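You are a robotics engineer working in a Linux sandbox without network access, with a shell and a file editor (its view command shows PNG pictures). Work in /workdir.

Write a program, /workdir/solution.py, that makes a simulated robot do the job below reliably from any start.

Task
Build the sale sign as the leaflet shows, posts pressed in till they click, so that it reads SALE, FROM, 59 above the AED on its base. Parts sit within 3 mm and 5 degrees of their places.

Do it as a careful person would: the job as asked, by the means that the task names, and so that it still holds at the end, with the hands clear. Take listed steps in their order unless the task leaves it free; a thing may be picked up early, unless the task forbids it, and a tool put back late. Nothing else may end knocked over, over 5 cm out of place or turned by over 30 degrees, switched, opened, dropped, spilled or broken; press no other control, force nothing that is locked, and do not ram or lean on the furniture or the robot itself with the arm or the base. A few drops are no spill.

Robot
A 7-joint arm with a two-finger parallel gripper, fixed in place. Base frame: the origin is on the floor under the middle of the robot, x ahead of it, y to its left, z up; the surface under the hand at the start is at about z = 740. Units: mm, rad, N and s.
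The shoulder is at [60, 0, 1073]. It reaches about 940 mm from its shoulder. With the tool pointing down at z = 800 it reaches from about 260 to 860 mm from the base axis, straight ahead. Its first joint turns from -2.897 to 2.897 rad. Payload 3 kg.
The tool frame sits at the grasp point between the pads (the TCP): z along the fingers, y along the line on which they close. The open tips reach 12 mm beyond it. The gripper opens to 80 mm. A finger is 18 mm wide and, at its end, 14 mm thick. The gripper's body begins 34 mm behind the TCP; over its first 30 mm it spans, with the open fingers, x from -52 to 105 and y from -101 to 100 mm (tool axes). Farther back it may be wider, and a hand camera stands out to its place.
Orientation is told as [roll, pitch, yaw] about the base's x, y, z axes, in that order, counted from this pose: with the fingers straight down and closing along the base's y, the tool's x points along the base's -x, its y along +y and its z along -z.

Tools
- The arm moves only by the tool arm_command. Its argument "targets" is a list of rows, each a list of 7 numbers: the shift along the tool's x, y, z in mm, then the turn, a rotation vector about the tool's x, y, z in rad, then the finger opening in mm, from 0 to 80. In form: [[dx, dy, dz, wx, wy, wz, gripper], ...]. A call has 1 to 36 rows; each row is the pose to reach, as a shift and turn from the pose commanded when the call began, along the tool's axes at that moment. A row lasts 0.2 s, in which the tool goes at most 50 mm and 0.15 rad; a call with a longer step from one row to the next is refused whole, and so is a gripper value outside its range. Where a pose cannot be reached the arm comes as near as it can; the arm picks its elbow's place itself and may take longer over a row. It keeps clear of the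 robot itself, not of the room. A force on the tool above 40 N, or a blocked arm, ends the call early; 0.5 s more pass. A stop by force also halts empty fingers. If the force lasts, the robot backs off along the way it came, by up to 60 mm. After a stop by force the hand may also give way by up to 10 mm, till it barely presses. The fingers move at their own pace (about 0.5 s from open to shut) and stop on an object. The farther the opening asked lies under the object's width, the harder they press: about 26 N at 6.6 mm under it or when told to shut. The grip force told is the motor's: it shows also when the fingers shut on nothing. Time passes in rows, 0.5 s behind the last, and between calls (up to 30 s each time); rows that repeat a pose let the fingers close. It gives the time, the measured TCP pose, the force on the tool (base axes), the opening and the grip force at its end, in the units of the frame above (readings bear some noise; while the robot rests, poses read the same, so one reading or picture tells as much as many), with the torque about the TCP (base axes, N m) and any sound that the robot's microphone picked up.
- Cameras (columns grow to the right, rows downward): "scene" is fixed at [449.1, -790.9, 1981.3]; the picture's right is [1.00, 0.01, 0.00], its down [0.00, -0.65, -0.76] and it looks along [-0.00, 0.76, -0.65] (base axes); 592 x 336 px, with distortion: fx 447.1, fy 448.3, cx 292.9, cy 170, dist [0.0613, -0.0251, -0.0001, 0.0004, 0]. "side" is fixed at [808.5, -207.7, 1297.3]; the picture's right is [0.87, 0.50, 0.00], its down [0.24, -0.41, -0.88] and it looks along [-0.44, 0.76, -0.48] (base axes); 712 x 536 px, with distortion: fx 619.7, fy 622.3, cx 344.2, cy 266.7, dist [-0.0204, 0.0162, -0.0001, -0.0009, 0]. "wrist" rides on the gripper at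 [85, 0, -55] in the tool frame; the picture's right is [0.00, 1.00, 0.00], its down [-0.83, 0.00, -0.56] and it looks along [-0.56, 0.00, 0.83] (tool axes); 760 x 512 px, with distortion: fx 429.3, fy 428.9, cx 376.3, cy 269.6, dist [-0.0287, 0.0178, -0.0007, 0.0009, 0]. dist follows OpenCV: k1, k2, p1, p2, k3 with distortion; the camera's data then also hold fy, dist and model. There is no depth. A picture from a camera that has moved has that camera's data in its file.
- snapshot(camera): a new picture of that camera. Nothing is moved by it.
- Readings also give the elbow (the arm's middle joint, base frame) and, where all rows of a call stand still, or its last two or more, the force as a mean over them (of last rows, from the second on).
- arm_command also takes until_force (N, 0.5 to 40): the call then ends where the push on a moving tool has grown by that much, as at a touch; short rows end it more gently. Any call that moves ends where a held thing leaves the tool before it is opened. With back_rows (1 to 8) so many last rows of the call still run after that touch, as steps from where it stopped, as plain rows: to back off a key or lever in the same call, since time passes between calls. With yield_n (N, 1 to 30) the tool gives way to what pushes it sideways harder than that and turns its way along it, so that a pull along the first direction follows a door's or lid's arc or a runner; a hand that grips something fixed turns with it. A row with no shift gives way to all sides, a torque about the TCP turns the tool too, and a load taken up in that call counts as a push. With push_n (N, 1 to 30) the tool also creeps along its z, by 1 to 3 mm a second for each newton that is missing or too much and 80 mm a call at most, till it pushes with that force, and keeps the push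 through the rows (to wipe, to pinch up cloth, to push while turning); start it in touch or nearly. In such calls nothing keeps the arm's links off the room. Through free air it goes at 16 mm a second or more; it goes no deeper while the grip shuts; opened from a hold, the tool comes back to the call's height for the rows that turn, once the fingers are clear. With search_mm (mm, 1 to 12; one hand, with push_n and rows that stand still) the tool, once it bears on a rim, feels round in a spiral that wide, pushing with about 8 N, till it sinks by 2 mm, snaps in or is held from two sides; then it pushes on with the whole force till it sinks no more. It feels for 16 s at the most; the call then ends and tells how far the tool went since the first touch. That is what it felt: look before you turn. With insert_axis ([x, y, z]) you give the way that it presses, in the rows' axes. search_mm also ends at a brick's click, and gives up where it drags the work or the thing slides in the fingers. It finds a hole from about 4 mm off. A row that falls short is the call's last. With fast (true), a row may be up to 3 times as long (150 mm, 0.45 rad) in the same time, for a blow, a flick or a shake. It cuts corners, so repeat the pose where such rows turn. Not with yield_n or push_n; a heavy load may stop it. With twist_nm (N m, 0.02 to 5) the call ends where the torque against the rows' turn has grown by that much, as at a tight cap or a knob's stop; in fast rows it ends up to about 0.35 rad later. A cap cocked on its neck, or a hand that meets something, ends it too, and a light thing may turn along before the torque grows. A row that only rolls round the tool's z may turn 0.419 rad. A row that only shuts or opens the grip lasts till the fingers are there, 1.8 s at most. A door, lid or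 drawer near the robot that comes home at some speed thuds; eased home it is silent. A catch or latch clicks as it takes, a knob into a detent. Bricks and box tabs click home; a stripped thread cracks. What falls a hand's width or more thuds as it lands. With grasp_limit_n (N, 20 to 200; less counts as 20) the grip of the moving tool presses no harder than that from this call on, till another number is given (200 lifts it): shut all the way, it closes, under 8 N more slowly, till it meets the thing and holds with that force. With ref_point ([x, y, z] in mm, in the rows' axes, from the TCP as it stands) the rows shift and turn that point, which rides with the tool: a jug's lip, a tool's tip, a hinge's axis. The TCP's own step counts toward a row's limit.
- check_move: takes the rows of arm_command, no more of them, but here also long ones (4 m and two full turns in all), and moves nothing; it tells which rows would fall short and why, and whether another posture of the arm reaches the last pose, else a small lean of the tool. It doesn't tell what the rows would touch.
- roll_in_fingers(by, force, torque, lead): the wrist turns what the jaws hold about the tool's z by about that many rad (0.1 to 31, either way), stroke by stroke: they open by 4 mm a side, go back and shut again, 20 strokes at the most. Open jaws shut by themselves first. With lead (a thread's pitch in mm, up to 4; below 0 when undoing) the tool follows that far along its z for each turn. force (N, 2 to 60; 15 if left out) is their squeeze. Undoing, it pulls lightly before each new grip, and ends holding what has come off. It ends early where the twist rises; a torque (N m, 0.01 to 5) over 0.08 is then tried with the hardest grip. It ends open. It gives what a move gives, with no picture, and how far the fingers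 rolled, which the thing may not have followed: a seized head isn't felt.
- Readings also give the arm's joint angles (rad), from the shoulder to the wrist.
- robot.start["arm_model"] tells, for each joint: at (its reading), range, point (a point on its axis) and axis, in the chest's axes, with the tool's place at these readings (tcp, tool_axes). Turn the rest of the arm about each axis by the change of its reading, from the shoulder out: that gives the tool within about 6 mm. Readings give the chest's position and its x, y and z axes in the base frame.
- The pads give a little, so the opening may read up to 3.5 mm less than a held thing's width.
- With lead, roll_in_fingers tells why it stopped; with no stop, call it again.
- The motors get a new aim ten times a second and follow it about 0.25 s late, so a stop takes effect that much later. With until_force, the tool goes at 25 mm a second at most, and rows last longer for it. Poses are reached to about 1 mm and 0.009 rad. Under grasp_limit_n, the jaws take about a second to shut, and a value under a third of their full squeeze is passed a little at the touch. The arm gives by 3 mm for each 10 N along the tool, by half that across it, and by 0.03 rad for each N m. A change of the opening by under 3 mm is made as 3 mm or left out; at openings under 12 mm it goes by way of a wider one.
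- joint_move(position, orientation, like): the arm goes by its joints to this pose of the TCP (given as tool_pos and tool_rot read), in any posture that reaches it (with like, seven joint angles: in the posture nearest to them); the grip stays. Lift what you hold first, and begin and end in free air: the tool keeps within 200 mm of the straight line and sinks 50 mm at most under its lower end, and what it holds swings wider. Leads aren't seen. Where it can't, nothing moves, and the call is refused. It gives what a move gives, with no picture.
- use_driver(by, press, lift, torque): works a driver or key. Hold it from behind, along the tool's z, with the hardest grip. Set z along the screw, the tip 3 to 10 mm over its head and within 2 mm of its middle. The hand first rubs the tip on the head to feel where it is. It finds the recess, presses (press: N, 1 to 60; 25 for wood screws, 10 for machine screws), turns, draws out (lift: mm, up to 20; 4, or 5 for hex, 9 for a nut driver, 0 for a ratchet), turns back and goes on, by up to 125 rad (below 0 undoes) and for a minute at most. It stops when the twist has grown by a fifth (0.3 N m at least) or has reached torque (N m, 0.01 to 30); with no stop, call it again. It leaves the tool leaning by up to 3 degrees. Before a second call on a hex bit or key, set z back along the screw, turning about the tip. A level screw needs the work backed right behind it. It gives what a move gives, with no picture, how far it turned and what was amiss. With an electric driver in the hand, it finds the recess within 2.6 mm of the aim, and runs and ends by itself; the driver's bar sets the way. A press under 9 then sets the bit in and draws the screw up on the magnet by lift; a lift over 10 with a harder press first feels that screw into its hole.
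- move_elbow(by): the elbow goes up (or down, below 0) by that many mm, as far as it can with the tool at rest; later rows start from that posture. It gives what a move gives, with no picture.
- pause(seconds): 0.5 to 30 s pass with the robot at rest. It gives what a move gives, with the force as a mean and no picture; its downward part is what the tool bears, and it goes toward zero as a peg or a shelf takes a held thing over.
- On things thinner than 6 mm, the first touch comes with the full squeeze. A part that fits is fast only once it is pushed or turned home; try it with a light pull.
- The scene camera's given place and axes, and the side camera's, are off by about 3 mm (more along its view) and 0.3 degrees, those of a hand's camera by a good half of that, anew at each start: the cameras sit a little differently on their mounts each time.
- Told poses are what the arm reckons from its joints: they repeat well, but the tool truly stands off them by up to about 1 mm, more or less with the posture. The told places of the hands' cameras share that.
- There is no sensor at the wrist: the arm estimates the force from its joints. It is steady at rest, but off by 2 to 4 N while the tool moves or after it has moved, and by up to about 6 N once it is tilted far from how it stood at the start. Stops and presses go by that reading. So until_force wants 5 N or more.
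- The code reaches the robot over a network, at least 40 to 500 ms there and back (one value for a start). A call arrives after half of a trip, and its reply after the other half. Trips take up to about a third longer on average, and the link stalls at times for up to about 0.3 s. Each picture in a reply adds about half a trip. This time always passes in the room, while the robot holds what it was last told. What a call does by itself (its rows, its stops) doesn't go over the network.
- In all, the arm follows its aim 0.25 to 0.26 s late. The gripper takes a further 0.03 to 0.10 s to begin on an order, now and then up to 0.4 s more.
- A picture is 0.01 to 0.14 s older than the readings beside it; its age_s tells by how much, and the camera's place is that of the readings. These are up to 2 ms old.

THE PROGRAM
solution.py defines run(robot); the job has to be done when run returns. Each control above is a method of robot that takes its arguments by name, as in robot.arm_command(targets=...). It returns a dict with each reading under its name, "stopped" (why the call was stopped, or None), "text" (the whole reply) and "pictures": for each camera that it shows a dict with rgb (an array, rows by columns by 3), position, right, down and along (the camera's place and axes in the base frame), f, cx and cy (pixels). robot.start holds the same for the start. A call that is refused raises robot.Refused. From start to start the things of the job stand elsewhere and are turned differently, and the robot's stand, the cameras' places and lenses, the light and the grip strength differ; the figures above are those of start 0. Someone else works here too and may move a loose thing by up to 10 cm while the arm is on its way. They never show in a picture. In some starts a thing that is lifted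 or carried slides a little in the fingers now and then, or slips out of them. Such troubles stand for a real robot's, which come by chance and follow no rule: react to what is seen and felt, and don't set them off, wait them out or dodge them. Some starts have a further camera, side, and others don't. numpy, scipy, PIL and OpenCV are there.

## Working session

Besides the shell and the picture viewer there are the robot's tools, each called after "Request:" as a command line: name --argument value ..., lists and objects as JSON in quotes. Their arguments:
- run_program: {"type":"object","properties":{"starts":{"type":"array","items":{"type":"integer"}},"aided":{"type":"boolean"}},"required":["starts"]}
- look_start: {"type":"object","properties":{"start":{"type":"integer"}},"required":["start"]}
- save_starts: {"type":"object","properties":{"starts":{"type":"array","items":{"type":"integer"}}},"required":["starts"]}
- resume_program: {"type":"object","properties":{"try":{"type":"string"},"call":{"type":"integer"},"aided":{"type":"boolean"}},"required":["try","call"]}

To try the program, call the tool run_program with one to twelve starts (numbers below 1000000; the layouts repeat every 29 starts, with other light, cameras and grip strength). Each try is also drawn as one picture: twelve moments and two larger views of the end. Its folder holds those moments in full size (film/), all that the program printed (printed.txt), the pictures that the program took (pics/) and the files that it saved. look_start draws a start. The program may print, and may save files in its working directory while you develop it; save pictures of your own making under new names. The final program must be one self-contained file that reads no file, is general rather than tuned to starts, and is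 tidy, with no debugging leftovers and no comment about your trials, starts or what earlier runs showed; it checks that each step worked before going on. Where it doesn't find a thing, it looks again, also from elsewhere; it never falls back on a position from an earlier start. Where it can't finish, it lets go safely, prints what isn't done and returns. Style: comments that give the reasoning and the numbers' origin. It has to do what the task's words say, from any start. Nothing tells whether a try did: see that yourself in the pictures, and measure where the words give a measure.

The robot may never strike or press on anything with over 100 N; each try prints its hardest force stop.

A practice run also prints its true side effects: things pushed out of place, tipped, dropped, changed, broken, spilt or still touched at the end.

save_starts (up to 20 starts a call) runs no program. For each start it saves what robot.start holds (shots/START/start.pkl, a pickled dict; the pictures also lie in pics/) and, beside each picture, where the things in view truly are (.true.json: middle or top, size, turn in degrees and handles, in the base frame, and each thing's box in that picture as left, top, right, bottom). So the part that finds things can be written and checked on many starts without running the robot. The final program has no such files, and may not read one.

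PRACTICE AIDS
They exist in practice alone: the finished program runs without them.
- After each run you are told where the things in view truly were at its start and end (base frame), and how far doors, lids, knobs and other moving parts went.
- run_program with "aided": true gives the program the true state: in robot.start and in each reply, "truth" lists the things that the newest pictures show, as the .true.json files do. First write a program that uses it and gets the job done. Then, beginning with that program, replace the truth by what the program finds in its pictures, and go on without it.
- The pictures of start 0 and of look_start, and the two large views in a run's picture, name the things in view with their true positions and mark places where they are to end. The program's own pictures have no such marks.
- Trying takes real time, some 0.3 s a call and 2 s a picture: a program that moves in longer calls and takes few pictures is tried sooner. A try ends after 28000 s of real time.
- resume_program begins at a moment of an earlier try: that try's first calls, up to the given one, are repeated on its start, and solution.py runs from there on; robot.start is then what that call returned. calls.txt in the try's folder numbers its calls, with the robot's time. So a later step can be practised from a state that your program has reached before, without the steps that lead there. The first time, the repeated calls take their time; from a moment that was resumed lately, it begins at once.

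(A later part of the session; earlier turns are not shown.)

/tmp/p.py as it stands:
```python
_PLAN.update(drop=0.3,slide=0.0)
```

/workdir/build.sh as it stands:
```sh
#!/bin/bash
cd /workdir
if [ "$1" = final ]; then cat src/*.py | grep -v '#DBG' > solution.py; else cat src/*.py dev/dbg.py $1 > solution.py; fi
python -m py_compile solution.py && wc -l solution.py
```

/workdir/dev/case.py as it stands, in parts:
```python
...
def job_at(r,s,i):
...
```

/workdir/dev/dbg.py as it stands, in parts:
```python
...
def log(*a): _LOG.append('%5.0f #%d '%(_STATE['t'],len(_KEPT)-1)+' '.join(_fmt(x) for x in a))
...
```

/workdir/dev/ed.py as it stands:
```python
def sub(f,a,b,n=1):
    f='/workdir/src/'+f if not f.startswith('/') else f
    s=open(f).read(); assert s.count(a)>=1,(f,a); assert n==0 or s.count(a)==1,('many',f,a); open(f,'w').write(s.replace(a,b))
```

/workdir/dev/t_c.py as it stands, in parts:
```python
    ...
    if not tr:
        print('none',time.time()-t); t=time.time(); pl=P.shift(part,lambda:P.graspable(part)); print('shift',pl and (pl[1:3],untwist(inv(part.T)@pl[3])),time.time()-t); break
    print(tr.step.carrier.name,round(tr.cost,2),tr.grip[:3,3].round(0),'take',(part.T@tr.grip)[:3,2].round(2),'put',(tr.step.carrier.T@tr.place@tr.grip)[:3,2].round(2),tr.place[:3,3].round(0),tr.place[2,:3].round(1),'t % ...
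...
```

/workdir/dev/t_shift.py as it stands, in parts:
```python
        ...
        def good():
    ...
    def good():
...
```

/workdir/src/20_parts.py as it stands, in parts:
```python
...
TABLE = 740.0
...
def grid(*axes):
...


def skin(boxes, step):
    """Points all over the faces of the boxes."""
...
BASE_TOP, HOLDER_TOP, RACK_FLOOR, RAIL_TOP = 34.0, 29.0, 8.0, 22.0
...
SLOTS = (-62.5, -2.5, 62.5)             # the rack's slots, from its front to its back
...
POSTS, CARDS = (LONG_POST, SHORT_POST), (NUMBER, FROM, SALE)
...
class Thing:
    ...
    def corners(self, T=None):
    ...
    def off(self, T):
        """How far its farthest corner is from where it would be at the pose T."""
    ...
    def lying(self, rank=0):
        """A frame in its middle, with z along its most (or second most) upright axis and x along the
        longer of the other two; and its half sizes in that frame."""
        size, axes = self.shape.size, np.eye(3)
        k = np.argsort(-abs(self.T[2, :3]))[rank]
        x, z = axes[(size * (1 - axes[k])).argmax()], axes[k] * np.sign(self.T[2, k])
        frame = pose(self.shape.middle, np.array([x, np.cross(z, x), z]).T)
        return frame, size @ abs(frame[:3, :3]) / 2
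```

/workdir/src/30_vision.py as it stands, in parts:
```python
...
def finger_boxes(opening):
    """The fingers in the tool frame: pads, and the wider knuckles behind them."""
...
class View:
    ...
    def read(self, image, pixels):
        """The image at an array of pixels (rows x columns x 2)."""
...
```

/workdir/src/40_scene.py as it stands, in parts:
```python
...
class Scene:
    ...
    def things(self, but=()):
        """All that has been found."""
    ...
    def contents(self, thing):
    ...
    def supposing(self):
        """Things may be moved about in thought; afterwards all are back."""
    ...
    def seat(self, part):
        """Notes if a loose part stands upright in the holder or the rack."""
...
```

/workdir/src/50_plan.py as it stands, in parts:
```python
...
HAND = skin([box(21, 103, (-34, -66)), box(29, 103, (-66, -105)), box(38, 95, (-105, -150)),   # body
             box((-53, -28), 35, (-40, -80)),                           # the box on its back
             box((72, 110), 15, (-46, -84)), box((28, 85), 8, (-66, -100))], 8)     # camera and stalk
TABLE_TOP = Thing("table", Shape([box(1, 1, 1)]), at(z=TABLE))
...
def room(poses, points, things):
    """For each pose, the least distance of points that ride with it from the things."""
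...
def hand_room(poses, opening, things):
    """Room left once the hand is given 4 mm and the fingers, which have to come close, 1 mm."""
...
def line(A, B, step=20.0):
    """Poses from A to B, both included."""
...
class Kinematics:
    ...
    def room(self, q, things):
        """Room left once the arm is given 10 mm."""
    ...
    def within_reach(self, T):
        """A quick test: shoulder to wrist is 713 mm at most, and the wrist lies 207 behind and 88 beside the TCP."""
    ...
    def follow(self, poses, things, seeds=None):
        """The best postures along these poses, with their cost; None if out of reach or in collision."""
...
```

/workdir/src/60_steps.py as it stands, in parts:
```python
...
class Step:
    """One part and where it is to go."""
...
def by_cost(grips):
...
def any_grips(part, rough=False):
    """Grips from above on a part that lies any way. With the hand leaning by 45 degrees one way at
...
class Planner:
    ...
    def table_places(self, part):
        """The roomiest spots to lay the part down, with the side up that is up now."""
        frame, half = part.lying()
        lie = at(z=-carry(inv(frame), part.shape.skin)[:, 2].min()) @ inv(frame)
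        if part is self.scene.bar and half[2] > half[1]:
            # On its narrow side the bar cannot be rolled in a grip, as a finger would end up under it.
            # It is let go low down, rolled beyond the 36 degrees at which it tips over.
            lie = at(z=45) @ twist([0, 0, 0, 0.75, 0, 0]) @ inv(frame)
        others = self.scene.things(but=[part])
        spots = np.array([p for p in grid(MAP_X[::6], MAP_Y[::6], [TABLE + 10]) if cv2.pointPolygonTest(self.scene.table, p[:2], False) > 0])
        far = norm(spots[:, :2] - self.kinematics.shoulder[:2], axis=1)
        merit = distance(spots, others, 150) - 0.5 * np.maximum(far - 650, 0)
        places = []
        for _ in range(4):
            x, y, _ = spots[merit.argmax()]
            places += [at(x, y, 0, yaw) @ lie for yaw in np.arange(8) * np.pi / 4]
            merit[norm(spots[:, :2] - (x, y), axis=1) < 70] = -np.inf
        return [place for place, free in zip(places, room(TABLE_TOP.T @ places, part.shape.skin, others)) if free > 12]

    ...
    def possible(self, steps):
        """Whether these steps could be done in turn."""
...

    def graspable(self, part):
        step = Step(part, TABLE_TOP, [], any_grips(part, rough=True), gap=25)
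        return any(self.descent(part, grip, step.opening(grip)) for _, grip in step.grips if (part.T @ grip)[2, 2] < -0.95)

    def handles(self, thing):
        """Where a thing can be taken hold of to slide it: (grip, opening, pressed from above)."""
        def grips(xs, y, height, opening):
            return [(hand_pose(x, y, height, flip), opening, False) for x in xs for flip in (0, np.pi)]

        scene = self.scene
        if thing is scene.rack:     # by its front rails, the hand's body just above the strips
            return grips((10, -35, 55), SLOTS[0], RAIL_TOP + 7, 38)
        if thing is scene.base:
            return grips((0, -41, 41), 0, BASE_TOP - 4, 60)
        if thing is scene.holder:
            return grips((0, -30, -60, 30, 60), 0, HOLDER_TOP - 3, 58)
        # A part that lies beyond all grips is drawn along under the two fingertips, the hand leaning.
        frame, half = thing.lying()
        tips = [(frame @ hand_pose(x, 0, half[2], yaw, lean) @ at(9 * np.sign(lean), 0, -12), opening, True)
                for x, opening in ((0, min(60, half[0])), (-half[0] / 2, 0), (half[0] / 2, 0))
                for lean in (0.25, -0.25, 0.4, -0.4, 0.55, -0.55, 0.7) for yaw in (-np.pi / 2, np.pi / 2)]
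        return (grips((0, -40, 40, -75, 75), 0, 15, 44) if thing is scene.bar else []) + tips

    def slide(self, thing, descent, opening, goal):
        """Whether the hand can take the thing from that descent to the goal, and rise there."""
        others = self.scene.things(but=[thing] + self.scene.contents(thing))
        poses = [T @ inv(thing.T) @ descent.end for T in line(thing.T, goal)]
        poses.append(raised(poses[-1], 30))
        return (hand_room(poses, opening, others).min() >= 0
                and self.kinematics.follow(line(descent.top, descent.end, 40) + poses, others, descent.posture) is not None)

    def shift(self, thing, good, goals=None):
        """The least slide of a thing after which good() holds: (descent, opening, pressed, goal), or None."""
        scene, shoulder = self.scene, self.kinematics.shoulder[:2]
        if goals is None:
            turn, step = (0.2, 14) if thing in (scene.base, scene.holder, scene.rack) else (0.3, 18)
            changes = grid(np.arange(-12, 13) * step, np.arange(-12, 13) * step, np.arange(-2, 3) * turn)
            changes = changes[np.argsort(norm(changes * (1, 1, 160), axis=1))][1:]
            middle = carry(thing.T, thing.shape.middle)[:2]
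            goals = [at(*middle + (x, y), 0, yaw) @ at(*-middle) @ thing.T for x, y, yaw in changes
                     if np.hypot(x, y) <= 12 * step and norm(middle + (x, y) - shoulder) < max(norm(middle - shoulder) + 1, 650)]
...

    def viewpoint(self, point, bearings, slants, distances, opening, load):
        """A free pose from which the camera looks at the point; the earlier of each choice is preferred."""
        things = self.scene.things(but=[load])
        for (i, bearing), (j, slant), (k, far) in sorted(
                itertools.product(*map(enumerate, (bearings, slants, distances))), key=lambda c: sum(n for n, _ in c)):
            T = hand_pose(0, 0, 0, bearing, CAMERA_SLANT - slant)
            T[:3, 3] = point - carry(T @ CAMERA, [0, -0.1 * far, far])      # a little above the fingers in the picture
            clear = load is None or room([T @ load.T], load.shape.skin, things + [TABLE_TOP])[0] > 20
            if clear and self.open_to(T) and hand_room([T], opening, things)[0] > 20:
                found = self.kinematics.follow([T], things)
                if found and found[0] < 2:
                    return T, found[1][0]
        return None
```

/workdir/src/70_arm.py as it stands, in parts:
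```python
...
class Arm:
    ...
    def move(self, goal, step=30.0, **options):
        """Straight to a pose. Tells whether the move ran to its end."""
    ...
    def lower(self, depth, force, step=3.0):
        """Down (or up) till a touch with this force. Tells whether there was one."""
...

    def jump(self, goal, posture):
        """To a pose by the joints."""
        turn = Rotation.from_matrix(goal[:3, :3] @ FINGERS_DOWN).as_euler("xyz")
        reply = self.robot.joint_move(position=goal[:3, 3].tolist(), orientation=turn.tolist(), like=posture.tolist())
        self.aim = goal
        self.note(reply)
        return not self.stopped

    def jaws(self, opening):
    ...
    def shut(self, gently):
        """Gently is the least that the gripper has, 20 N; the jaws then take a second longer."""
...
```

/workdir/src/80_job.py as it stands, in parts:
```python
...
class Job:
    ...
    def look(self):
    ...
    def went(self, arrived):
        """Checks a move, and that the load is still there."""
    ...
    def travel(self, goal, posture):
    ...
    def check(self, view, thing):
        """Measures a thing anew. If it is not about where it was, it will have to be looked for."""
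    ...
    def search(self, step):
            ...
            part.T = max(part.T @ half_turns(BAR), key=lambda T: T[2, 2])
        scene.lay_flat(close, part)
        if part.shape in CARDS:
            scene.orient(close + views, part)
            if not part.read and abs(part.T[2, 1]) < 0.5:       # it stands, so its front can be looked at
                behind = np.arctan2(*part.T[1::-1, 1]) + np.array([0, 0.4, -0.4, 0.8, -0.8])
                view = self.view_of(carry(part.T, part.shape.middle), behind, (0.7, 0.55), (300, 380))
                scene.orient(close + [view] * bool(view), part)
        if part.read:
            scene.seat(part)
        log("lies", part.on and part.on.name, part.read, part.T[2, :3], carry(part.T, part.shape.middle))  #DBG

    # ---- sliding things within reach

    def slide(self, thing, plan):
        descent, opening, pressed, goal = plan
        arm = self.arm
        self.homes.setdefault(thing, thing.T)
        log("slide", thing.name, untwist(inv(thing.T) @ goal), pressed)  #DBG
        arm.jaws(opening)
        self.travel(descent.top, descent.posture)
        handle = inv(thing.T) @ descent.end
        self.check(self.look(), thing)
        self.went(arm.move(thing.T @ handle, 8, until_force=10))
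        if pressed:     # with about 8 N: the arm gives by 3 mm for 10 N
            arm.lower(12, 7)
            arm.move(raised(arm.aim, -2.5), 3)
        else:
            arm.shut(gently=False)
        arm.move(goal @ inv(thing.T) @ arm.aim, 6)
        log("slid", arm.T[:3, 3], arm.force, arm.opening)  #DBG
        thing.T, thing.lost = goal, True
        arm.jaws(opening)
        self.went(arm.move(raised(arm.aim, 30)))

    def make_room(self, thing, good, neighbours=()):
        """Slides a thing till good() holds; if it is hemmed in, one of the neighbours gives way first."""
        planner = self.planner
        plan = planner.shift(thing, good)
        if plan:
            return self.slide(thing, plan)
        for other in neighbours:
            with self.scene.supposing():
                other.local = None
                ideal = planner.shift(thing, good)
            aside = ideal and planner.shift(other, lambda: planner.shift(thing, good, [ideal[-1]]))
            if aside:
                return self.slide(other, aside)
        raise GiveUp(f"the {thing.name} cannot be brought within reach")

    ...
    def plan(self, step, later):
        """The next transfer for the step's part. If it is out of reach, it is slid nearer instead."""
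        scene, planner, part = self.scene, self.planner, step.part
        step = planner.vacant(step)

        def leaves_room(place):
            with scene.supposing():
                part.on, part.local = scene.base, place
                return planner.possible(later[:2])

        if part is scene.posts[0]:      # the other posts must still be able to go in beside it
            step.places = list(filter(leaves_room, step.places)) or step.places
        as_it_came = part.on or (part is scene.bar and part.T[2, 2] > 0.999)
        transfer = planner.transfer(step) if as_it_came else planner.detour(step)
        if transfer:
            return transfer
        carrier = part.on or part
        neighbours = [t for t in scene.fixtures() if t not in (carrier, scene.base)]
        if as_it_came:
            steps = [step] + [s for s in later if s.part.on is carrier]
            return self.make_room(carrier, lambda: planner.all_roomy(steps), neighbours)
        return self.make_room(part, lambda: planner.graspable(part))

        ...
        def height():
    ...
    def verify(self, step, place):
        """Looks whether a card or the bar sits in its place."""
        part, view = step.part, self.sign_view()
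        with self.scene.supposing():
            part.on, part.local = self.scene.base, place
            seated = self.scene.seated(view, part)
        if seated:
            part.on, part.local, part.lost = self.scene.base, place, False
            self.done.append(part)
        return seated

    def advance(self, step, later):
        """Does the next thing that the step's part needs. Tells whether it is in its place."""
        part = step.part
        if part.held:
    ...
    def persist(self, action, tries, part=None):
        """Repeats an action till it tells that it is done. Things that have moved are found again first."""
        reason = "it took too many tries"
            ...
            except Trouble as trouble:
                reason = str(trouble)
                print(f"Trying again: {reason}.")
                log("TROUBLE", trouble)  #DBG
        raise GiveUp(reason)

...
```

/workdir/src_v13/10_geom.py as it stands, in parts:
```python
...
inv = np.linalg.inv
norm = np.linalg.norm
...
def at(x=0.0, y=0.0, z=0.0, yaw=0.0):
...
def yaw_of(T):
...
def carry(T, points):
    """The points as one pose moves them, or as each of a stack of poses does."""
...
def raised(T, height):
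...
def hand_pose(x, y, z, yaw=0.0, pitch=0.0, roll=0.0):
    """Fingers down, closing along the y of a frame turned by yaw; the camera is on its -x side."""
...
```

View /workdir/v/sheet.png

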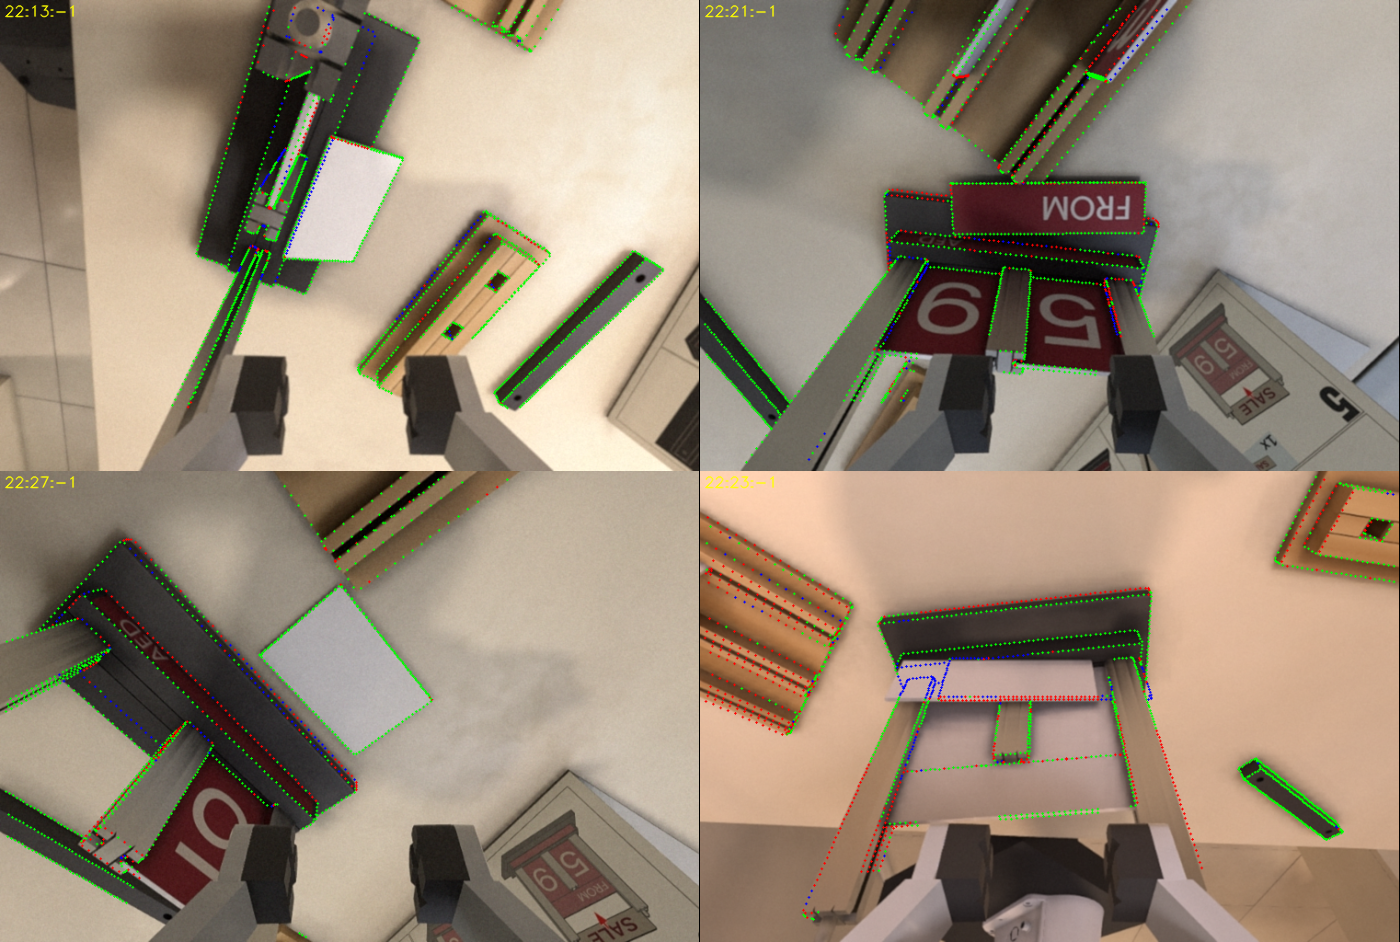

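```bash
cd /workdir/dev && cat > e.py <<'EOF'
from ed import sub
s=open('/workdir/src/60_steps.py').read()
a=s.index('    def graspable(self, part):'); b=s.index('    def viewpoint(')
new='''    def graspable(self, part):
        """Whether the part would be easy to take, once it had come down flat on the table."""
        with self.scene.supposing():
            part.T = part.flat()
            step = Step(part, TABLE_TOP, [], any_grips(part), gap=25)
            return (room([part.T], part.shape.skin, self.scene.things(but=[part]))[0] > 8
                    and any(self.descent(part, grip, step.opening(grip)) for _, grip in step.grips if (part.T @ grip)[2, 2] < -0.95))

    def touches(self, part):
        """Where the shut fingertips could press on a part, to draw it along: near its middle and with room, if possible."""
        frame, half = part.lying()
        face, tips, touches = part.T @ frame @ at(z=half[2]), skin(finger_boxes(0)[::2], 30), []
        for x, y, yaw, lean in grid((0, -0.35, 0.35, -0.7, 0.7), (0, -0.6, 0.6) if half[1] > 15 else [0],
                                    np.arange(12) * np.pi / 6, (0.1, -0.25, 0.3, 0.5, 0.7, 0.9)):
            T = hand_pose(*carry(face, half * (x, y, 0)), yaw, lean) @ at(9 * np.sign(lean), 0, -12)
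            touches.append((np.hypot(x, y) + abs(lean), raised(T, -carry(inv(face) @ T, tips)[:, 2].min() / face[2, 2])))
        others = self.scene.things(but=[part])
        free = [room([T], HAND, others + [TABLE_TOP])[0] if self.kinematics.within_reach(T) else 0 for _, T in touches]
        return by_cost((cost - spare / 20, inv(part.T) @ T) for (cost, T), spare in zip(touches, free) if spare > 4)

    def handles(self, thing):
        """Where a thing can be taken hold of to slide it: (grip, opening); with no opening, it is pressed from above."""
        def grips(xs, y, height, opening):
            return [(hand_pose(x, y, height, flip), opening) for x in xs for flip in (0, np.pi)]

        scene = self.scene
        if thing is scene.rack:     # by its front rails, the hand's body just above the strips
            return grips((10, -35, 55), SLOTS[0], RAIL_TOP + 7, 38)
        if thing is scene.base:
            return grips((0, -41, 41), 0, BASE_TOP - 4, 60)
        if thing is scene.holder:
            return grips((0, -30, -60, 30, 60), 0, HOLDER_TOP - 3, 58)
        level = thing is scene.bar and thing.T[2, 2] > 0.999
        return (grips((0, -40, 40, -75, 75), 0, 15, 44) if level else []) + [(grip, 0) for _, grip in self.touches(thing)]

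    def slide(self, thing, descent, opening, goal):
        """Whether the hand can take the thing from that descent to the goal, and rise there."""
        others = self.scene.things(but=[thing] + self.scene.contents(thing))
        poses = [T @ inv(thing.T) @ descent.end for T in line(thing.T, goal)]
        poses.append(raised(poses[-1], 30))
        return (hand_room(poses, opening, others).min() >= 0
                and self.kinematics.follow(line(descent.top, descent.end, 40) + poses, others, descent.posture) is not None)

    def shift(self, thing, good, goals=None):
        """The least slide of a thing after which good() holds: (descent, opening, goal), or None."""
        scene, shoulder = self.scene, self.kinematics.shoulder[:2]
        fallen = thing in scene.parts
        if goals is None:
            turns, step = ([0] if fallen else np.arange(-2, 3) * 0.3, 18) if fallen or thing is scene.bar else (np.arange(-2, 3) * 0.2, 14)
            changes = grid(np.arange(-12, 13) * step, np.arange(-12, 13) * step, turns)
            changes = changes[np.argsort(norm(changes * (1, 1, 160), axis=1))][1:]
            middle = carry(thing.T, thing.shape.middle)[:2]
            goals = [at(*middle + (x, y), 0, yaw) @ at(*-middle) @ thing.T for x, y, yaw in changes
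                     if np.hypot(x, y) <= 12 * step and norm(middle + (x, y) - shoulder) < max(norm(middle - shoulder) + 1, 650)]
        moving = [thing] + scene.contents(thing)
        points = np.vstack([carry(inv(thing.T) @ t.T, t.shape.skin[::3]) for t in moving])
        others, handles = scene.things(but=moving), None
        need = min(0 if fallen else 10, room([thing.T], points, others)[0] - 1) - 3 * fallen       # a fallen part may brush along things
        for goal in goals:
            if room([goal], points, others)[0] < need or room(line(thing.T, goal, 10), points, others).min() < need:
                continue
            with scene.supposing():
                thing.T = goal
                if not good():
                    continue
            if handles is None:
                descents = ((self.descent(thing, grip, opening, 0 if opening else 3), opening) for grip, opening in self.handles(thing))
                handles = list(itertools.islice((handle for handle in descents if handle[0]), 24))
            if not handles:
                break
            for descent, opening in handles:
                if self.slide(thing, descent, opening, goal):
                    return descent, opening, goal
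        return None

'''
open('/workdir/src/60_steps.py','w').write(s[:a]+new+s[b:])
sub('20_parts.py','''        return frame, size @ abs(frame[:3, :3]) / 2
''','''        return frame, size @ abs(frame[:3, :3]) / 2

    def flat(self):
        """Its pose if it came down on the table, with the side up that is most nearly so."""
        frame, half = self.lying()
        T = self.T @ frame
        return at(*T[:2, 3], TABLE + half[2], yaw_of(T)) @ inv(frame)
''')
sub('40_scene.py','''        frame, half = part.lying()
        T = part.T @ frame
        flat = at(*T[:2, 3], TABLE + half[2], yaw_of(T)) @ inv(frame)
        if part.off(flat) < 3.5:
            part.T = flat
''','''        if part.off(part.flat()) < 3.5:
            part.T = part.flat()
''')
s=open('/workdir/src/80_job.py').read()
a=s.index('    def slide(self, thing, plan):'); b=s.index('    def make_room(')
new='''    def slide(self, thing, plan):
        descent, opening, goal = plan
        arm, handle = self.arm, inv(thing.T) @ descent.end
        self.homes.setdefault(thing, thing.T)
        log("slide", thing.name, carry(goal, thing.shape.middle) - carry(thing.T, thing.shape.middle), opening, descent.end[:3, 2])  #DBG
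        arm.jaws(opening)
        self.travel(descent.top, descent.posture)
        if opening:
            self.check(self.look(), thing)
        self.went(arm.move(thing.T @ handle, 8, until_force=10))
        if opening:
            arm.shut(gently=False)
            arm.move(goal @ inv(thing.T) @ arm.aim, 6)
        else:
            arm.lower(12, 6)
            arm.wipe(goal @ inv(thing.T) @ arm.aim, 8)
        log("slid", arm.T[:3, 3], arm.force, arm.opening)  #DBG
        thing.T, thing.lost = goal, True
        arm.jaws(opening)
        self.went(arm.move(raised(arm.aim, 30)))

'''
open('/workdir/src/80_job.py','w').write(s[:a]+new+s[b:])
sub('80_job.py','return self.make_room(part, lambda: planner.graspable(part))','return self.make_room(part, lambda: planner.graspable(part), neighbours)')
sub('70_arm.py','''    def jump(self''','''    def wipe(self, goal, force):
        """Sideways to a pose, pressing down with this force; the robot sets the height."""
        self.move(goal, 7, push_n=force, insert_axis=(-self.aim[2, :3]).tolist())
        self.aim = self.T

    def jump(self''')
EOF
python e.py; sed -i "s/print('shift',pl and (pl\[1:3\],untwist(inv(part.T)@pl\[3\])),time.time()-t)/print('shift',pl and (pl[1],pl[0].end[:3,2].round(2),carry(inv(part.T),carry(pl[0].end,[0,0,12])).round(0),(pl[2]@inv(part.T))[:3,3].round(0)),time.time()-t)/" t_c.py; for c in "22 13 -1" "22 21 -1" "22 27 -1" "22 23 -1"; do python t_c.py $c; done
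```

```text
9 [0.54 0.84 0.  ] [500.03 405.92 759.22] False
none 3.1171886920928955
shift (0, array([-0.78,  0.  , -0.62]), array([12., 12., 36.]), array([  90., -126.,    0.])) 3.551250696182251
FROM [ 0.03 -0.97  0.23] [483.07 579.18 753.86] True
none 2.549124002456665
shift None 0.32743263244628906
9 [0. 1. 0.] [348.7 588.3 741.5] False
none 1.1428532600402832
shift (0, array([ 0.24, -0.42, -0.88]), array([ 8.,  9., 50.]), array([-180., -108.,    0.])) 5.064768075942993
SALE [0.   0.03 1.  ] [388.85 429.22 797.05] False
none 1.2620148658752441
shift None 11.829453468322754
```

```bash
cd /workdir/dev && cat > t_d.py <<'EOF'
from case import *
r,s,i=map(int,sys.argv[1:4])
J,v=job_at(r,s,i); S=J.scene; P=J.planner; step=next(st for st in J.steps if st.part.on is not S.base); part=step.part
print((inv(S.base.T)@part.T).round(2)); print(carry(inv(S.base.T),part.corners()).round(0)[::2])
for t in S.things(but=[part]): print(t.name,room([part.T],part.shape.skin,[t]).round(1),end='; ')
J.slide=lambda th,pl: print('\nSLIDE',th.name,pl[1],(carry(pl[2],th.shape.middle)-carry(th.T,th.shape.middle)).round(0),pl[0].end[:3,2].round(2))
t=time.time()
try: J.plan(step,[])
except GiveUp as e: print(e)
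print(time.time()-t)
EOF
python t_d.py 22 21 -1
```

```text
[[  0.99   0.01  -0.12 -17.55]
 [  0.11   0.23   0.97 -73.13]
 [  0.03  -0.97   0.23   9.35]
 [  0.     0.     0.     1.  ]]
[[-93. -82.   8.]
 [-93. -81.   5.]
 [ 58. -65.  13.]
 [ 58. -64.  10.]]
base [0.4]; post holder [30.]; card rack [0.3]; top bar [30.]; leaflet [30.]; first long post [28.]; short post [25.3]; second long post [30.]; 9 [27.3]; 3 [30.]; 5 [30.]; SALE [30.]; 
SLIDE card rack 38 [-70.  14.   0.] [ 0.  0. -1.]
8.300376176834106
```

```bash
cd /workdir/dev && cat > e.py <<'EOF'
from ed import sub
sub('80_job.py','''        if part.read:
            scene.seat(part)
''','''        if part.read:
            scene.seat(part)
        for place in step.places if part.read and part.shape not in POSTS else ():
            if part.off(scene.base.T @ place) < 3:
                self.accept(part, place)
''')
sub('80_job.py','''        if seated:
            part.on, part.local, part.lost = self.scene.base, place, False
            self.done.append(part)
        return seated
''','''        if seated:
            self.accept(part, place)
        return seated

    def accept(self, part, place):
        part.on, part.local, part.lost = self.scene.base, place, False
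        self.done.append(part)
''')
sub('80_job.py','''                reason = str(trouble)
                print(f"Trying again: {reason}.")
''','''                if reason != str(trouble):
                    print(f"Trying again: {trouble}.")
                reason = str(trouble)
''')
EOF
python e.py; cd ..; echo '_PLAN.update(drop=0.3,slide=0.1,only=["5","9","FROM","SALE","top bar"])' > /tmp/p.py; ./build.sh /tmp/p.py
```

```text
2174 solution.py
```

Request:
run_program --starts '[13,21,27,18,24,28,19,14,15,16]' --aided true

```text
start 13: the program ran to its end; ended at 1425 s after 832 calls; force stops 0; side effects: none; picture: runs/023_start13/film.png
truly, at the start (base frame, mm): sign base middle [449.0, 393.0, 757.0], turned -55.0 degrees; number nine card middle [386.0, 804.0, 798.0], turned -68.0 degrees; number five card middle [449.0, 646.0, 798.0], turned -68.0 degrees; red word strip middle [305.0, 670.0, 768.0], turned -68.0 degrees; white word strip middle [361.0, 692.0, 773.0], turned -68.0 degrees; black top bar middle [732.0, 519.0, 748.0], turned 119.0 degrees; long post middle [646.0, 428.0, 862.0], turned -63.0 degrees; short post middle [619.0, 481.0, 809.0], turned -63.0 degrees; long post middle [673.0, 374.0, 862.0], turned -63.0 degrees; number three card middle [417.0, 725.0, 798.0], turned -68.0 degrees; card rack middle [359.0, 702.0, 751.0], turned -68.0 degrees; post holder middle [646.0, 428.0, 754.0], turned -63.0 degrees
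truly, at the end (base frame, mm): sign base middle [445.0, 391.0, 757.0], turned -52.0 degrees; number nine card middle [470.0, 359.0, 824.0], turned -52.0 degrees; number five card middle [420.0, 423.0, 824.0], turned -52.0 degrees; red word strip middle [446.0, 390.0, 894.0], turned -52.0 degrees; white word strip middle [445.0, 390.0, 939.0], turned -52.0 degrees; black top bar middle [445.0, 392.0, 974.0], turned -52.0 degrees; long post middle [495.0, 326.0, 868.0], turned -52.0 degrees; short post middle [445.0, 391.0, 814.0], turned -52.0 degrees; long post middle [395.0, 455.0, 868.0], turned 128.0 degrees; card rack middle [393.0, 602.0, 768.0], turned -99.0 degrees; number three card middle [484.0, 832.0, 790.0], turned 84.0 degrees; post holder middle [646.0, 428.0, 754.0], turned -63.0 degrees
The 9 has shifted in the fingers, so it is set down and taken anew.
Trying again: the 9 slipped out of the fingers.
Trying again: the SALE slipped out of the fingers.
Trying again: the SALE is not where it was.
Trying again: the top bar slipped out of the fingers.
Trying again: the card rack is not where it was.
Cannot go on: the card rack is not where it was.
The sign is built.

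start 21: the program ran to its end; ended at 1009 s after 583 calls; force stops 1, the hardest at 40 N; side effects: none; picture: runs/023_start21/film.png
truly, at the start (base frame, mm): sign base middle [523.0, 538.0, 757.0], turned -117.0 degrees; number nine card middle [356.0, 841.0, 798.0], turned -60.0 degrees; number five card middle [442.0, 695.0, 798.0], turned -60.0 degrees; red word strip middle [297.0, 696.0, 768.0], turned -60.0 degrees; white word strip middle [348.0, 727.0, 773.0], turned -60.0 degrees; black top bar middle [517.0, 233.0, 748.0], turned 176.0 degrees; long post middle [683.0, 333.0, 862.0], turned -54.0 degrees; short post middle [648.0, 382.0, 809.0], turned -54.0 degrees; long post middle [719.0, 285.0, 862.0], turned -54.0 degrees
truly, at the end (base frame, mm): sign base middle [523.0, 538.0, 757.0], turned -117.0 degrees; number nine card middle [356.0, 841.0, 798.0], turned -60.0 degrees; number five card middle [375.0, 354.0, 742.0], turned 90.0 degrees; red word strip middle [297.0, 696.0, 768.0], turned -60.0 degrees; white word strip middle [348.0, 726.0, 773.0], turned -60.0 degrees; black top bar middle [517.0, 233.0, 748.0], turned 176.0 degrees; long post middle [485.0, 465.0, 868.0], turned 62.0 degrees; short post middle [523.0, 538.0, 814.0], turned -117.0 degrees; long post middle [560.0, 610.0, 868.0], turned 63.0 degrees; post holder middle [683.0, 333.0, 754.0], turned -54.0 degrees; card rack middle [345.0, 736.0, 751.0], turned -60.0 degrees; number three card middle [399.0, 768.0, 798.0], turned -60.0 degrees
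Trying again: the 5 slipped out of the fingers.
Cannot go on: the 5 slipped out of the fingers.
Not in place: 5, 9, FROM, SALE, top bar.

start 27: the program ran to its end; ended at 1444 s after 742 calls; force stops 2, the hardest at 45 N; side effects: none; picture: runs/023_start27/film.png
truly, at the start (base frame, mm): sign base middle [360.0, 483.0, 757.0], turned -153.0 degrees; number nine card middle [223.0, 852.0, 798.0], turned -65.0 degrees; number five card middle [295.0, 699.0, 798.0], turned -65.0 degrees; red word strip middle [150.0, 713.0, 768.0], turned -65.0 degrees; white word strip middle [204.0, 739.0, 773.0], turned -65.0 degrees; black top bar middle [472.0, 340.0, 748.0], turned -146.0 degrees; long post middle [670.0, 416.0, 862.0], turned -55.0 degrees; short post middle [636.0, 466.0, 809.0], turned -55.0 degrees; long post middle [704.0, 367.0, 862.0], turned -55.0 degrees
truly, at the end (base frame, mm): sign base middle [360.0, 483.0, 757.0], turned -153.0 degrees; number nine card middle [324.0, 464.0, 824.0], turned -152.0 degrees; number five card middle [396.0, 503.0, 824.0], turned -153.0 degrees; red word strip middle [360.0, 484.0, 894.0], turned -153.0 degrees; white word strip middle [360.0, 483.0, 939.0], turned -152.0 degrees; black top bar middle [360.0, 484.0, 974.0], turned 27.0 degrees; long post middle [287.0, 446.0, 868.0], turned -152.0 degrees; short post middle [360.0, 483.0, 814.0], turned -152.0 degrees; long post middle [432.0, 521.0, 868.0], turned 27.0 degrees; number three card middle [251.0, 763.0, 798.0], turned -63.0 degrees; card rack middle [194.0, 735.0, 751.0], turned -63.0 degrees
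The 5 has shifted in the fingers, so it is set down and taken anew.
The 9 has shifted in the fingers, so it is set down and taken anew.
Trying again: the 9 slipped out of the fingers.
Trying again: the 9 is not where it was.
The SALE has shifted in the fingers, so it is set down and taken anew.
Trying again: the SALE slipped out of the fingers.
The SALE has shifted in the fingers, so it is set down and taken anew.
Trying again: a move ended early (the force on the tool passed its limit at 45 N (the readings are from after the stop); the commanded pose is now the measured one).
The top bar has shifted in the fingers, so it is set down and taken anew.
The sign is built.

start 18: the program ran to its end; ended at 573 s after 346 calls; force stops 1, the hardest at 40 N; side effects: none; picture: runs/023_start18/film.png
truly, at the start (base frame, mm): sign base middle [714.0, -7.0, 757.0], turned -55.0 degrees; number nine card middle [711.0, 403.0, 798.0], turned -87.0 degrees; number five card middle [719.0, 233.0, 798.0], turned -87.0 degrees; red word strip middle [590.0, 302.0, 768.0], turned -87.0 degrees; white word strip middle [650.0, 305.0, 773.0], turned -87.0 degrees; black top bar middle [520.0, -224.0, 748.0], turned -134.0 degrees; long post middle [804.0, -268.0, 862.0], turned -86.0 degrees; short post middle [799.0, -208.0, 809.0], turned -86.0 degrees; long post middle [808.0, -328.0, 862.0], turned -86.0 degrees; card rack middle [652.0, 315.0, 751.0], turned -87.0 degrees; number three card middle [715.0, 318.0, 798.0], turned -87.0 degrees
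truly, at the end (base frame, mm): sign base middle [714.0, -7.0, 757.0], turned -55.0 degrees; number nine card middle [737.0, -40.0, 824.0], turned -55.0 degrees; number five card middle [691.0, 27.0, 824.0], turned -55.0 degrees; red word strip middle [493.0, 51.0, 742.0], turned 90.0 degrees; white word strip middle [648.0, 305.0, 773.0], turned -87.0 degrees; black top bar middle [520.0, -224.0, 748.0], turned -134.0 degrees; long post middle [667.0, 60.0, 868.0], turned 124.0 degrees; short post middle [714.0, -7.0, 814.0], turned 125.0 degrees; long post middle [760.0, -74.0, 868.0], turned 125.0 degrees
Trying again: the FROM slipped out of the fingers.
Trying again: a move ended early (the arm was blocked; the commanded pose is now the measured one).
Trying again: a move ended early (the arm was blocked (hand on something outside); the commanded pose is now the measured one).
Trying again: a move ended early (the arm was blocked; the commanded pose is now the measured one).
Cannot go on: the arm keeps meeting something.
Not in place: FROM, SALE, top bar.

start 24: the program ran to its end; ended at 423 s after 227 calls; force stops 0; side effects: none; picture: runs/023_start24/film.png
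truly, at the start (base frame, mm): sign base middle [477.0, 515.0, 757.0], turned 121.0 degrees; number nine card middle [289.0, 817.0, 798.0], turned -63.0 degrees; number five card middle [367.0, 666.0, 798.0], turned -63.0 degrees; red word strip middle [222.0, 675.0, 768.0], turned -63.0 degrees; white word strip middle [275.0, 703.0, 773.0], turned -63.0 degrees; black top bar middle [612.0, 568.0, 748.0], turned 136.0 degrees; long post middle [635.0, 327.0, 862.0], turned -9.0 degrees; short post middle [575.0, 336.0, 809.0], turned -9.0 degrees; long post middle [694.0, 318.0, 862.0], turned -9.0 degrees; post holder middle [635.0, 327.0, 754.0], turned -9.0 degrees; number three card middle [328.0, 742.0, 798.0], turned -63.0 degrees
truly, at the end (base frame, mm): sign base middle [477.0, 515.0, 757.0], turned 121.0 degrees; number nine card middle [456.0, 550.0, 824.0], turned 120.0 degrees; number five card middle [498.0, 479.0, 824.0], turned 121.0 degrees; red word strip middle [476.0, 515.0, 894.0], turned 120.0 degrees; white word strip middle [595.0, 573.0, 742.0], turned -22.0 degrees; black top bar middle [630.0, 462.0, 748.0], turned 136.0 degrees; long post middle [518.0, 445.0, 868.0], turned 121.0 degrees; short post middle [477.0, 515.0, 814.0], turned -60.0 degrees; long post middle [435.0, 585.0, 868.0], turned 121.0 degrees; sale sign leaflet middle [745.0, 634.0, 873.0], turned -43.0 degrees; post holder middle [635.0, 327.0, 754.0], turned -9.0 degrees; number three card middle [286.0, 686.0, 798.0], turned -63.0 degrees
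Trying again: the SALE slipped out of the fingers.
Cannot go on: the SALE cannot be brought within reach.
Not in place: SALE, top bar.

start 28: the program ran to its end; ended at 317 s after 214 calls; force stops 0; side effects: none; picture: runs/023_start28/film.png
truly, at the start (base frame, mm): sign base middle [450.0, 408.0, 757.0], turned 36.0 degrees; number nine card middle [318.0, 711.0, 798.0], turned -41.0 degrees; number five card middle [448.0, 601.0, 798.0], turned -41.0 degrees; red word strip middle [309.0, 554.0, 768.0], turned -41.0 degrees; white word strip middle [348.0, 600.0, 773.0], turned -41.0 degrees; black top bar middle [548.0, 157.0, 748.0], turned -180.0 degrees; long post middle [628.0, 307.0, 862.0], turned -42.0 degrees; short post middle [583.0, 346.0, 809.0], turned -42.0 degrees; long post middle [673.0, 267.0, 862.0], turned -42.0 degrees; number three card middle [383.0, 656.0, 798.0], turned -41.0 degrees; card rack middle [342.0, 608.0, 751.0], turned -41.0 degrees
truly, at the end (base frame, mm): sign base middle [450.0, 408.0, 757.0], turned 36.0 degrees; number nine card middle [484.0, 432.0, 824.0], turned 36.0 degrees; number five card middle [417.0, 384.0, 824.0], turned 36.0 degrees; red word strip middle [450.0, 408.0, 894.0], turned 36.0 degrees; white word strip middle [451.0, 408.0, 939.0], turned 36.0 degrees; black top bar middle [450.0, 408.0, 974.0], turned 35.0 degrees; long post middle [384.0, 360.0, 868.0], turned 35.0 degrees; short post middle [450.0, 408.0, 814.0], turned -144.0 degrees; long post middle [516.0, 455.0, 868.0], turned 35.0 degrees; post holder middle [628.0, 307.0, 754.0], turned -42.0 degrees
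The sign is built.

start 19: the program ran to its end; ended at 671 s after 416 calls; force stops 0; side effects: none; picture: runs/023_start19/film.png
truly, at the start (base frame, mm): sign base middle [517.0, 633.0, 757.0], turned -45.0 degrees; number nine card middle [180.0, 838.0, 798.0], turned -43.0 degrees; number five card middle [306.0, 723.0, 798.0], turned -43.0 degrees; red word strip middle [166.0, 681.0, 768.0], turned -43.0 degrees; white word strip middle [207.0, 725.0, 773.0], turned -43.0 degrees; black top bar middle [380.0, 482.0, 748.0], turned 157.0 degrees; long post middle [689.0, 392.0, 862.0], turned -73.0 degrees; short post middle [672.0, 449.0, 809.0], turned -73.0 degrees; long post middle [707.0, 334.0, 862.0], turned -73.0 degrees
truly, at the end (base frame, mm): sign base middle [513.0, 610.0, 757.0], turned -45.0 degrees; number nine card middle [543.0, 581.0, 824.0], turned -45.0 degrees; number five card middle [483.0, 639.0, 824.0], turned -45.0 degrees; red word strip middle [513.0, 610.0, 894.0], turned -45.0 degrees; white word strip middle [513.0, 609.0, 939.0], turned -45.0 degrees; black top bar middle [513.0, 610.0, 974.0], turned -45.0 degrees; long post middle [571.0, 552.0, 868.0], turned -45.0 degrees; short post middle [513.0, 610.0, 814.0], turned -45.0 degrees; long post middle [455.0, 667.0, 868.0], turned 135.0 degrees; number three card middle [241.0, 758.0, 798.0], turned -42.0 degrees
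Trying again: the FROM slipped out of the fingers.
The FROM has shifted in the fingers, so it is set down and taken anew.
The sign is built.

start 14: the program ran to its end; ended at 1242 s after 633 calls; force stops 1, the hardest at 43 N; side effects: none; picture: runs/023_start14/film.png
truly, at the start (base frame, mm): sign base middle [400.0, 472.0, 757.0], turned -127.0 degrees; number nine card middle [285.0, 775.0, 798.0], turned -58.0 degrees; number five card middle [375.0, 630.0, 798.0], turned -58.0 degrees; red word strip middle [229.0, 628.0, 768.0], turned -58.0 degrees; white word strip middle [280.0, 660.0, 773.0], turned -58.0 degrees; black top bar middle [590.0, 597.0, 748.0], turned 119.0 degrees; long post middle [689.0, 302.0, 862.0], turned -24.0 degrees; short post middle [634.0, 326.0, 809.0], turned -24.0 degrees; long post middle [744.0, 277.0, 862.0], turned -24.0 degrees; post holder middle [689.0, 302.0, 754.0], turned -24.0 degrees
truly, at the end (base frame, mm): sign base middle [400.0, 472.0, 757.0], turned -127.0 degrees; number nine card middle [375.0, 439.0, 824.0], turned -127.0 degrees; number five card middle [424.0, 504.0, 824.0], turned -126.0 degrees; red word strip middle [400.0, 472.0, 894.0], turned -127.0 degrees; white word strip middle [399.0, 472.0, 939.0], turned -126.0 degrees; black top bar middle [399.0, 471.0, 974.0], turned 53.0 degrees; long post middle [351.0, 406.0, 868.0], turned -127.0 degrees; short post middle [400.0, 472.0, 814.0], turned 53.0 degrees; long post middle [448.0, 537.0, 868.0], turned 54.0 degrees; number three card middle [330.0, 702.0, 798.0], turned -58.0 degrees; card rack middle [276.0, 670.0, 751.0], turned -58.0 degrees
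Trying again: the short post slipped out of the fingers.
Trying again: the second long post slipped out of the fingers.
Trying again: the FROM slipped out of the fingers.
Trying again: the SALE slipped out of the fingers.
Trying again: a move ended early (the force on the tool passed its limit at 43 N (the readings are from after the stop); the commanded pose is now the measured one).
The top bar has shifted in the fingers, so it is set down and taken anew.
The sign is built.

start 15: the program ran to its end; ended at 1902 s after 919 calls; force stops 0; side effects: none; picture: runs/023_start15/film.png
truly, at the start (base frame, mm): sign base middle [529.0, 409.0, 757.0], turned -99.0 degrees; number nine card middle [235.0, 632.0, 798.0], turned -28.0 degrees; number five card middle [384.0, 551.0, 798.0], turned -28.0 degrees; red word strip middle [259.0, 476.0, 768.0], turned -28.0 degrees; white word strip middle [287.0, 529.0, 773.0], turned -28.0 degrees; black top bar middle [549.0, 176.0, 748.0], turned 18.0 degrees; long post middle [752.0, 300.0, 862.0], turned -26.0 degrees; short post middle [698.0, 326.0, 809.0], turned -26.0 degrees; long post middle [806.0, 274.0, 862.0], turned -26.0 degrees
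truly, at the end (base frame, mm): sign base middle [529.0, 409.0, 757.0], turned -99.0 degrees; number nine card middle [522.0, 369.0, 824.0], turned -99.0 degrees; number five card middle [536.0, 450.0, 824.0], turned -99.0 degrees; red word strip middle [529.0, 410.0, 894.0], turned -99.0 degrees; white word strip middle [530.0, 409.0, 939.0], turned -99.0 degrees; black top bar middle [530.0, 409.0, 974.0], turned 81.0 degrees; long post middle [516.0, 328.0, 868.0], turned 82.0 degrees; short post middle [529.0, 409.0, 814.0], turned -99.0 degrees; long post middle [542.0, 490.0, 868.0], turned 81.0 degrees; number three card middle [303.0, 584.0, 798.0], turned -32.0 degrees; card rack middle [269.0, 531.0, 751.0], turned -32.0 degrees
Trying again: the 5 slipped out of the fingers.
Trying again: the 9 slipped out of the fingers.
Trying again: the FROM slipped out of the fingers.
Trying again: the top bar slipped out of the fingers.
The sign is built.

start 16: the program ran to its end; ended at 1542 s after 806 calls; force stops 1, the hardest at 40 N; side effects: none; picture: runs/023_start16/film.png
truly, at the start (base frame, mm): sign base middle [422.0, 580.0, 757.0], turned 45.0 degrees; number nine card middle [121.0, 864.0, 798.0], turned -60.0 degrees; number five card middle [205.0, 716.0, 798.0], turned -60.0 degrees; red word strip middle [59.0, 719.0, 768.0], turned -60.0 degrees; white word strip middle [111.0, 749.0, 773.0], turned -60.0 degrees; black top bar middle [489.0, 383.0, 748.0], turned 20.0 degrees; long post middle [633.0, 518.0, 862.0], turned -25.0 degrees; short post middle [579.0, 544.0, 809.0], turned -25.0 degrees; long post middle [687.0, 493.0, 862.0], turned -25.0 degrees; number three card middle [163.0, 790.0, 798.0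], turned -60.0 degrees; card rack middle [108.0, 759.0, 751.0], turned -60.0 degrees
truly, at the end (base frame, mm): sign base middle [422.0, 580.0, 757.0], turned 45.0 degrees; number nine card middle [452.0, 608.0, 824.0], turned 45.0 degrees; number five card middle [394.0, 551.0, 824.0], turned 44.0 degrees; red word strip middle [423.0, 580.0, 894.0], turned 44.0 degrees; white word strip middle [423.0, 580.0, 939.0], turned 45.0 degrees; black top bar middle [422.0, 580.0, 974.0], turned -136.0 degrees; long post middle [364.0, 523.0, 868.0], turned -136.0 degrees; short post middle [422.0, 580.0, 814.0], turned -135.0 degrees; long post middle [481.0, 637.0, 868.0], turned 45.0 degrees; post holder middle [633.0, 518.0, 754.0], turned -25.0 degrees; sale sign leaflet middle [717.0, 733.0, 873.0], turned -36.0 degrees
Trying again: the 5 slipped out of the fingers.
Trying again: the 9 slipped out of the fingers.
Trying again: the fingers missed the 9.
Trying again: the SALE slipped out of the fingers.
The sign is built.
```

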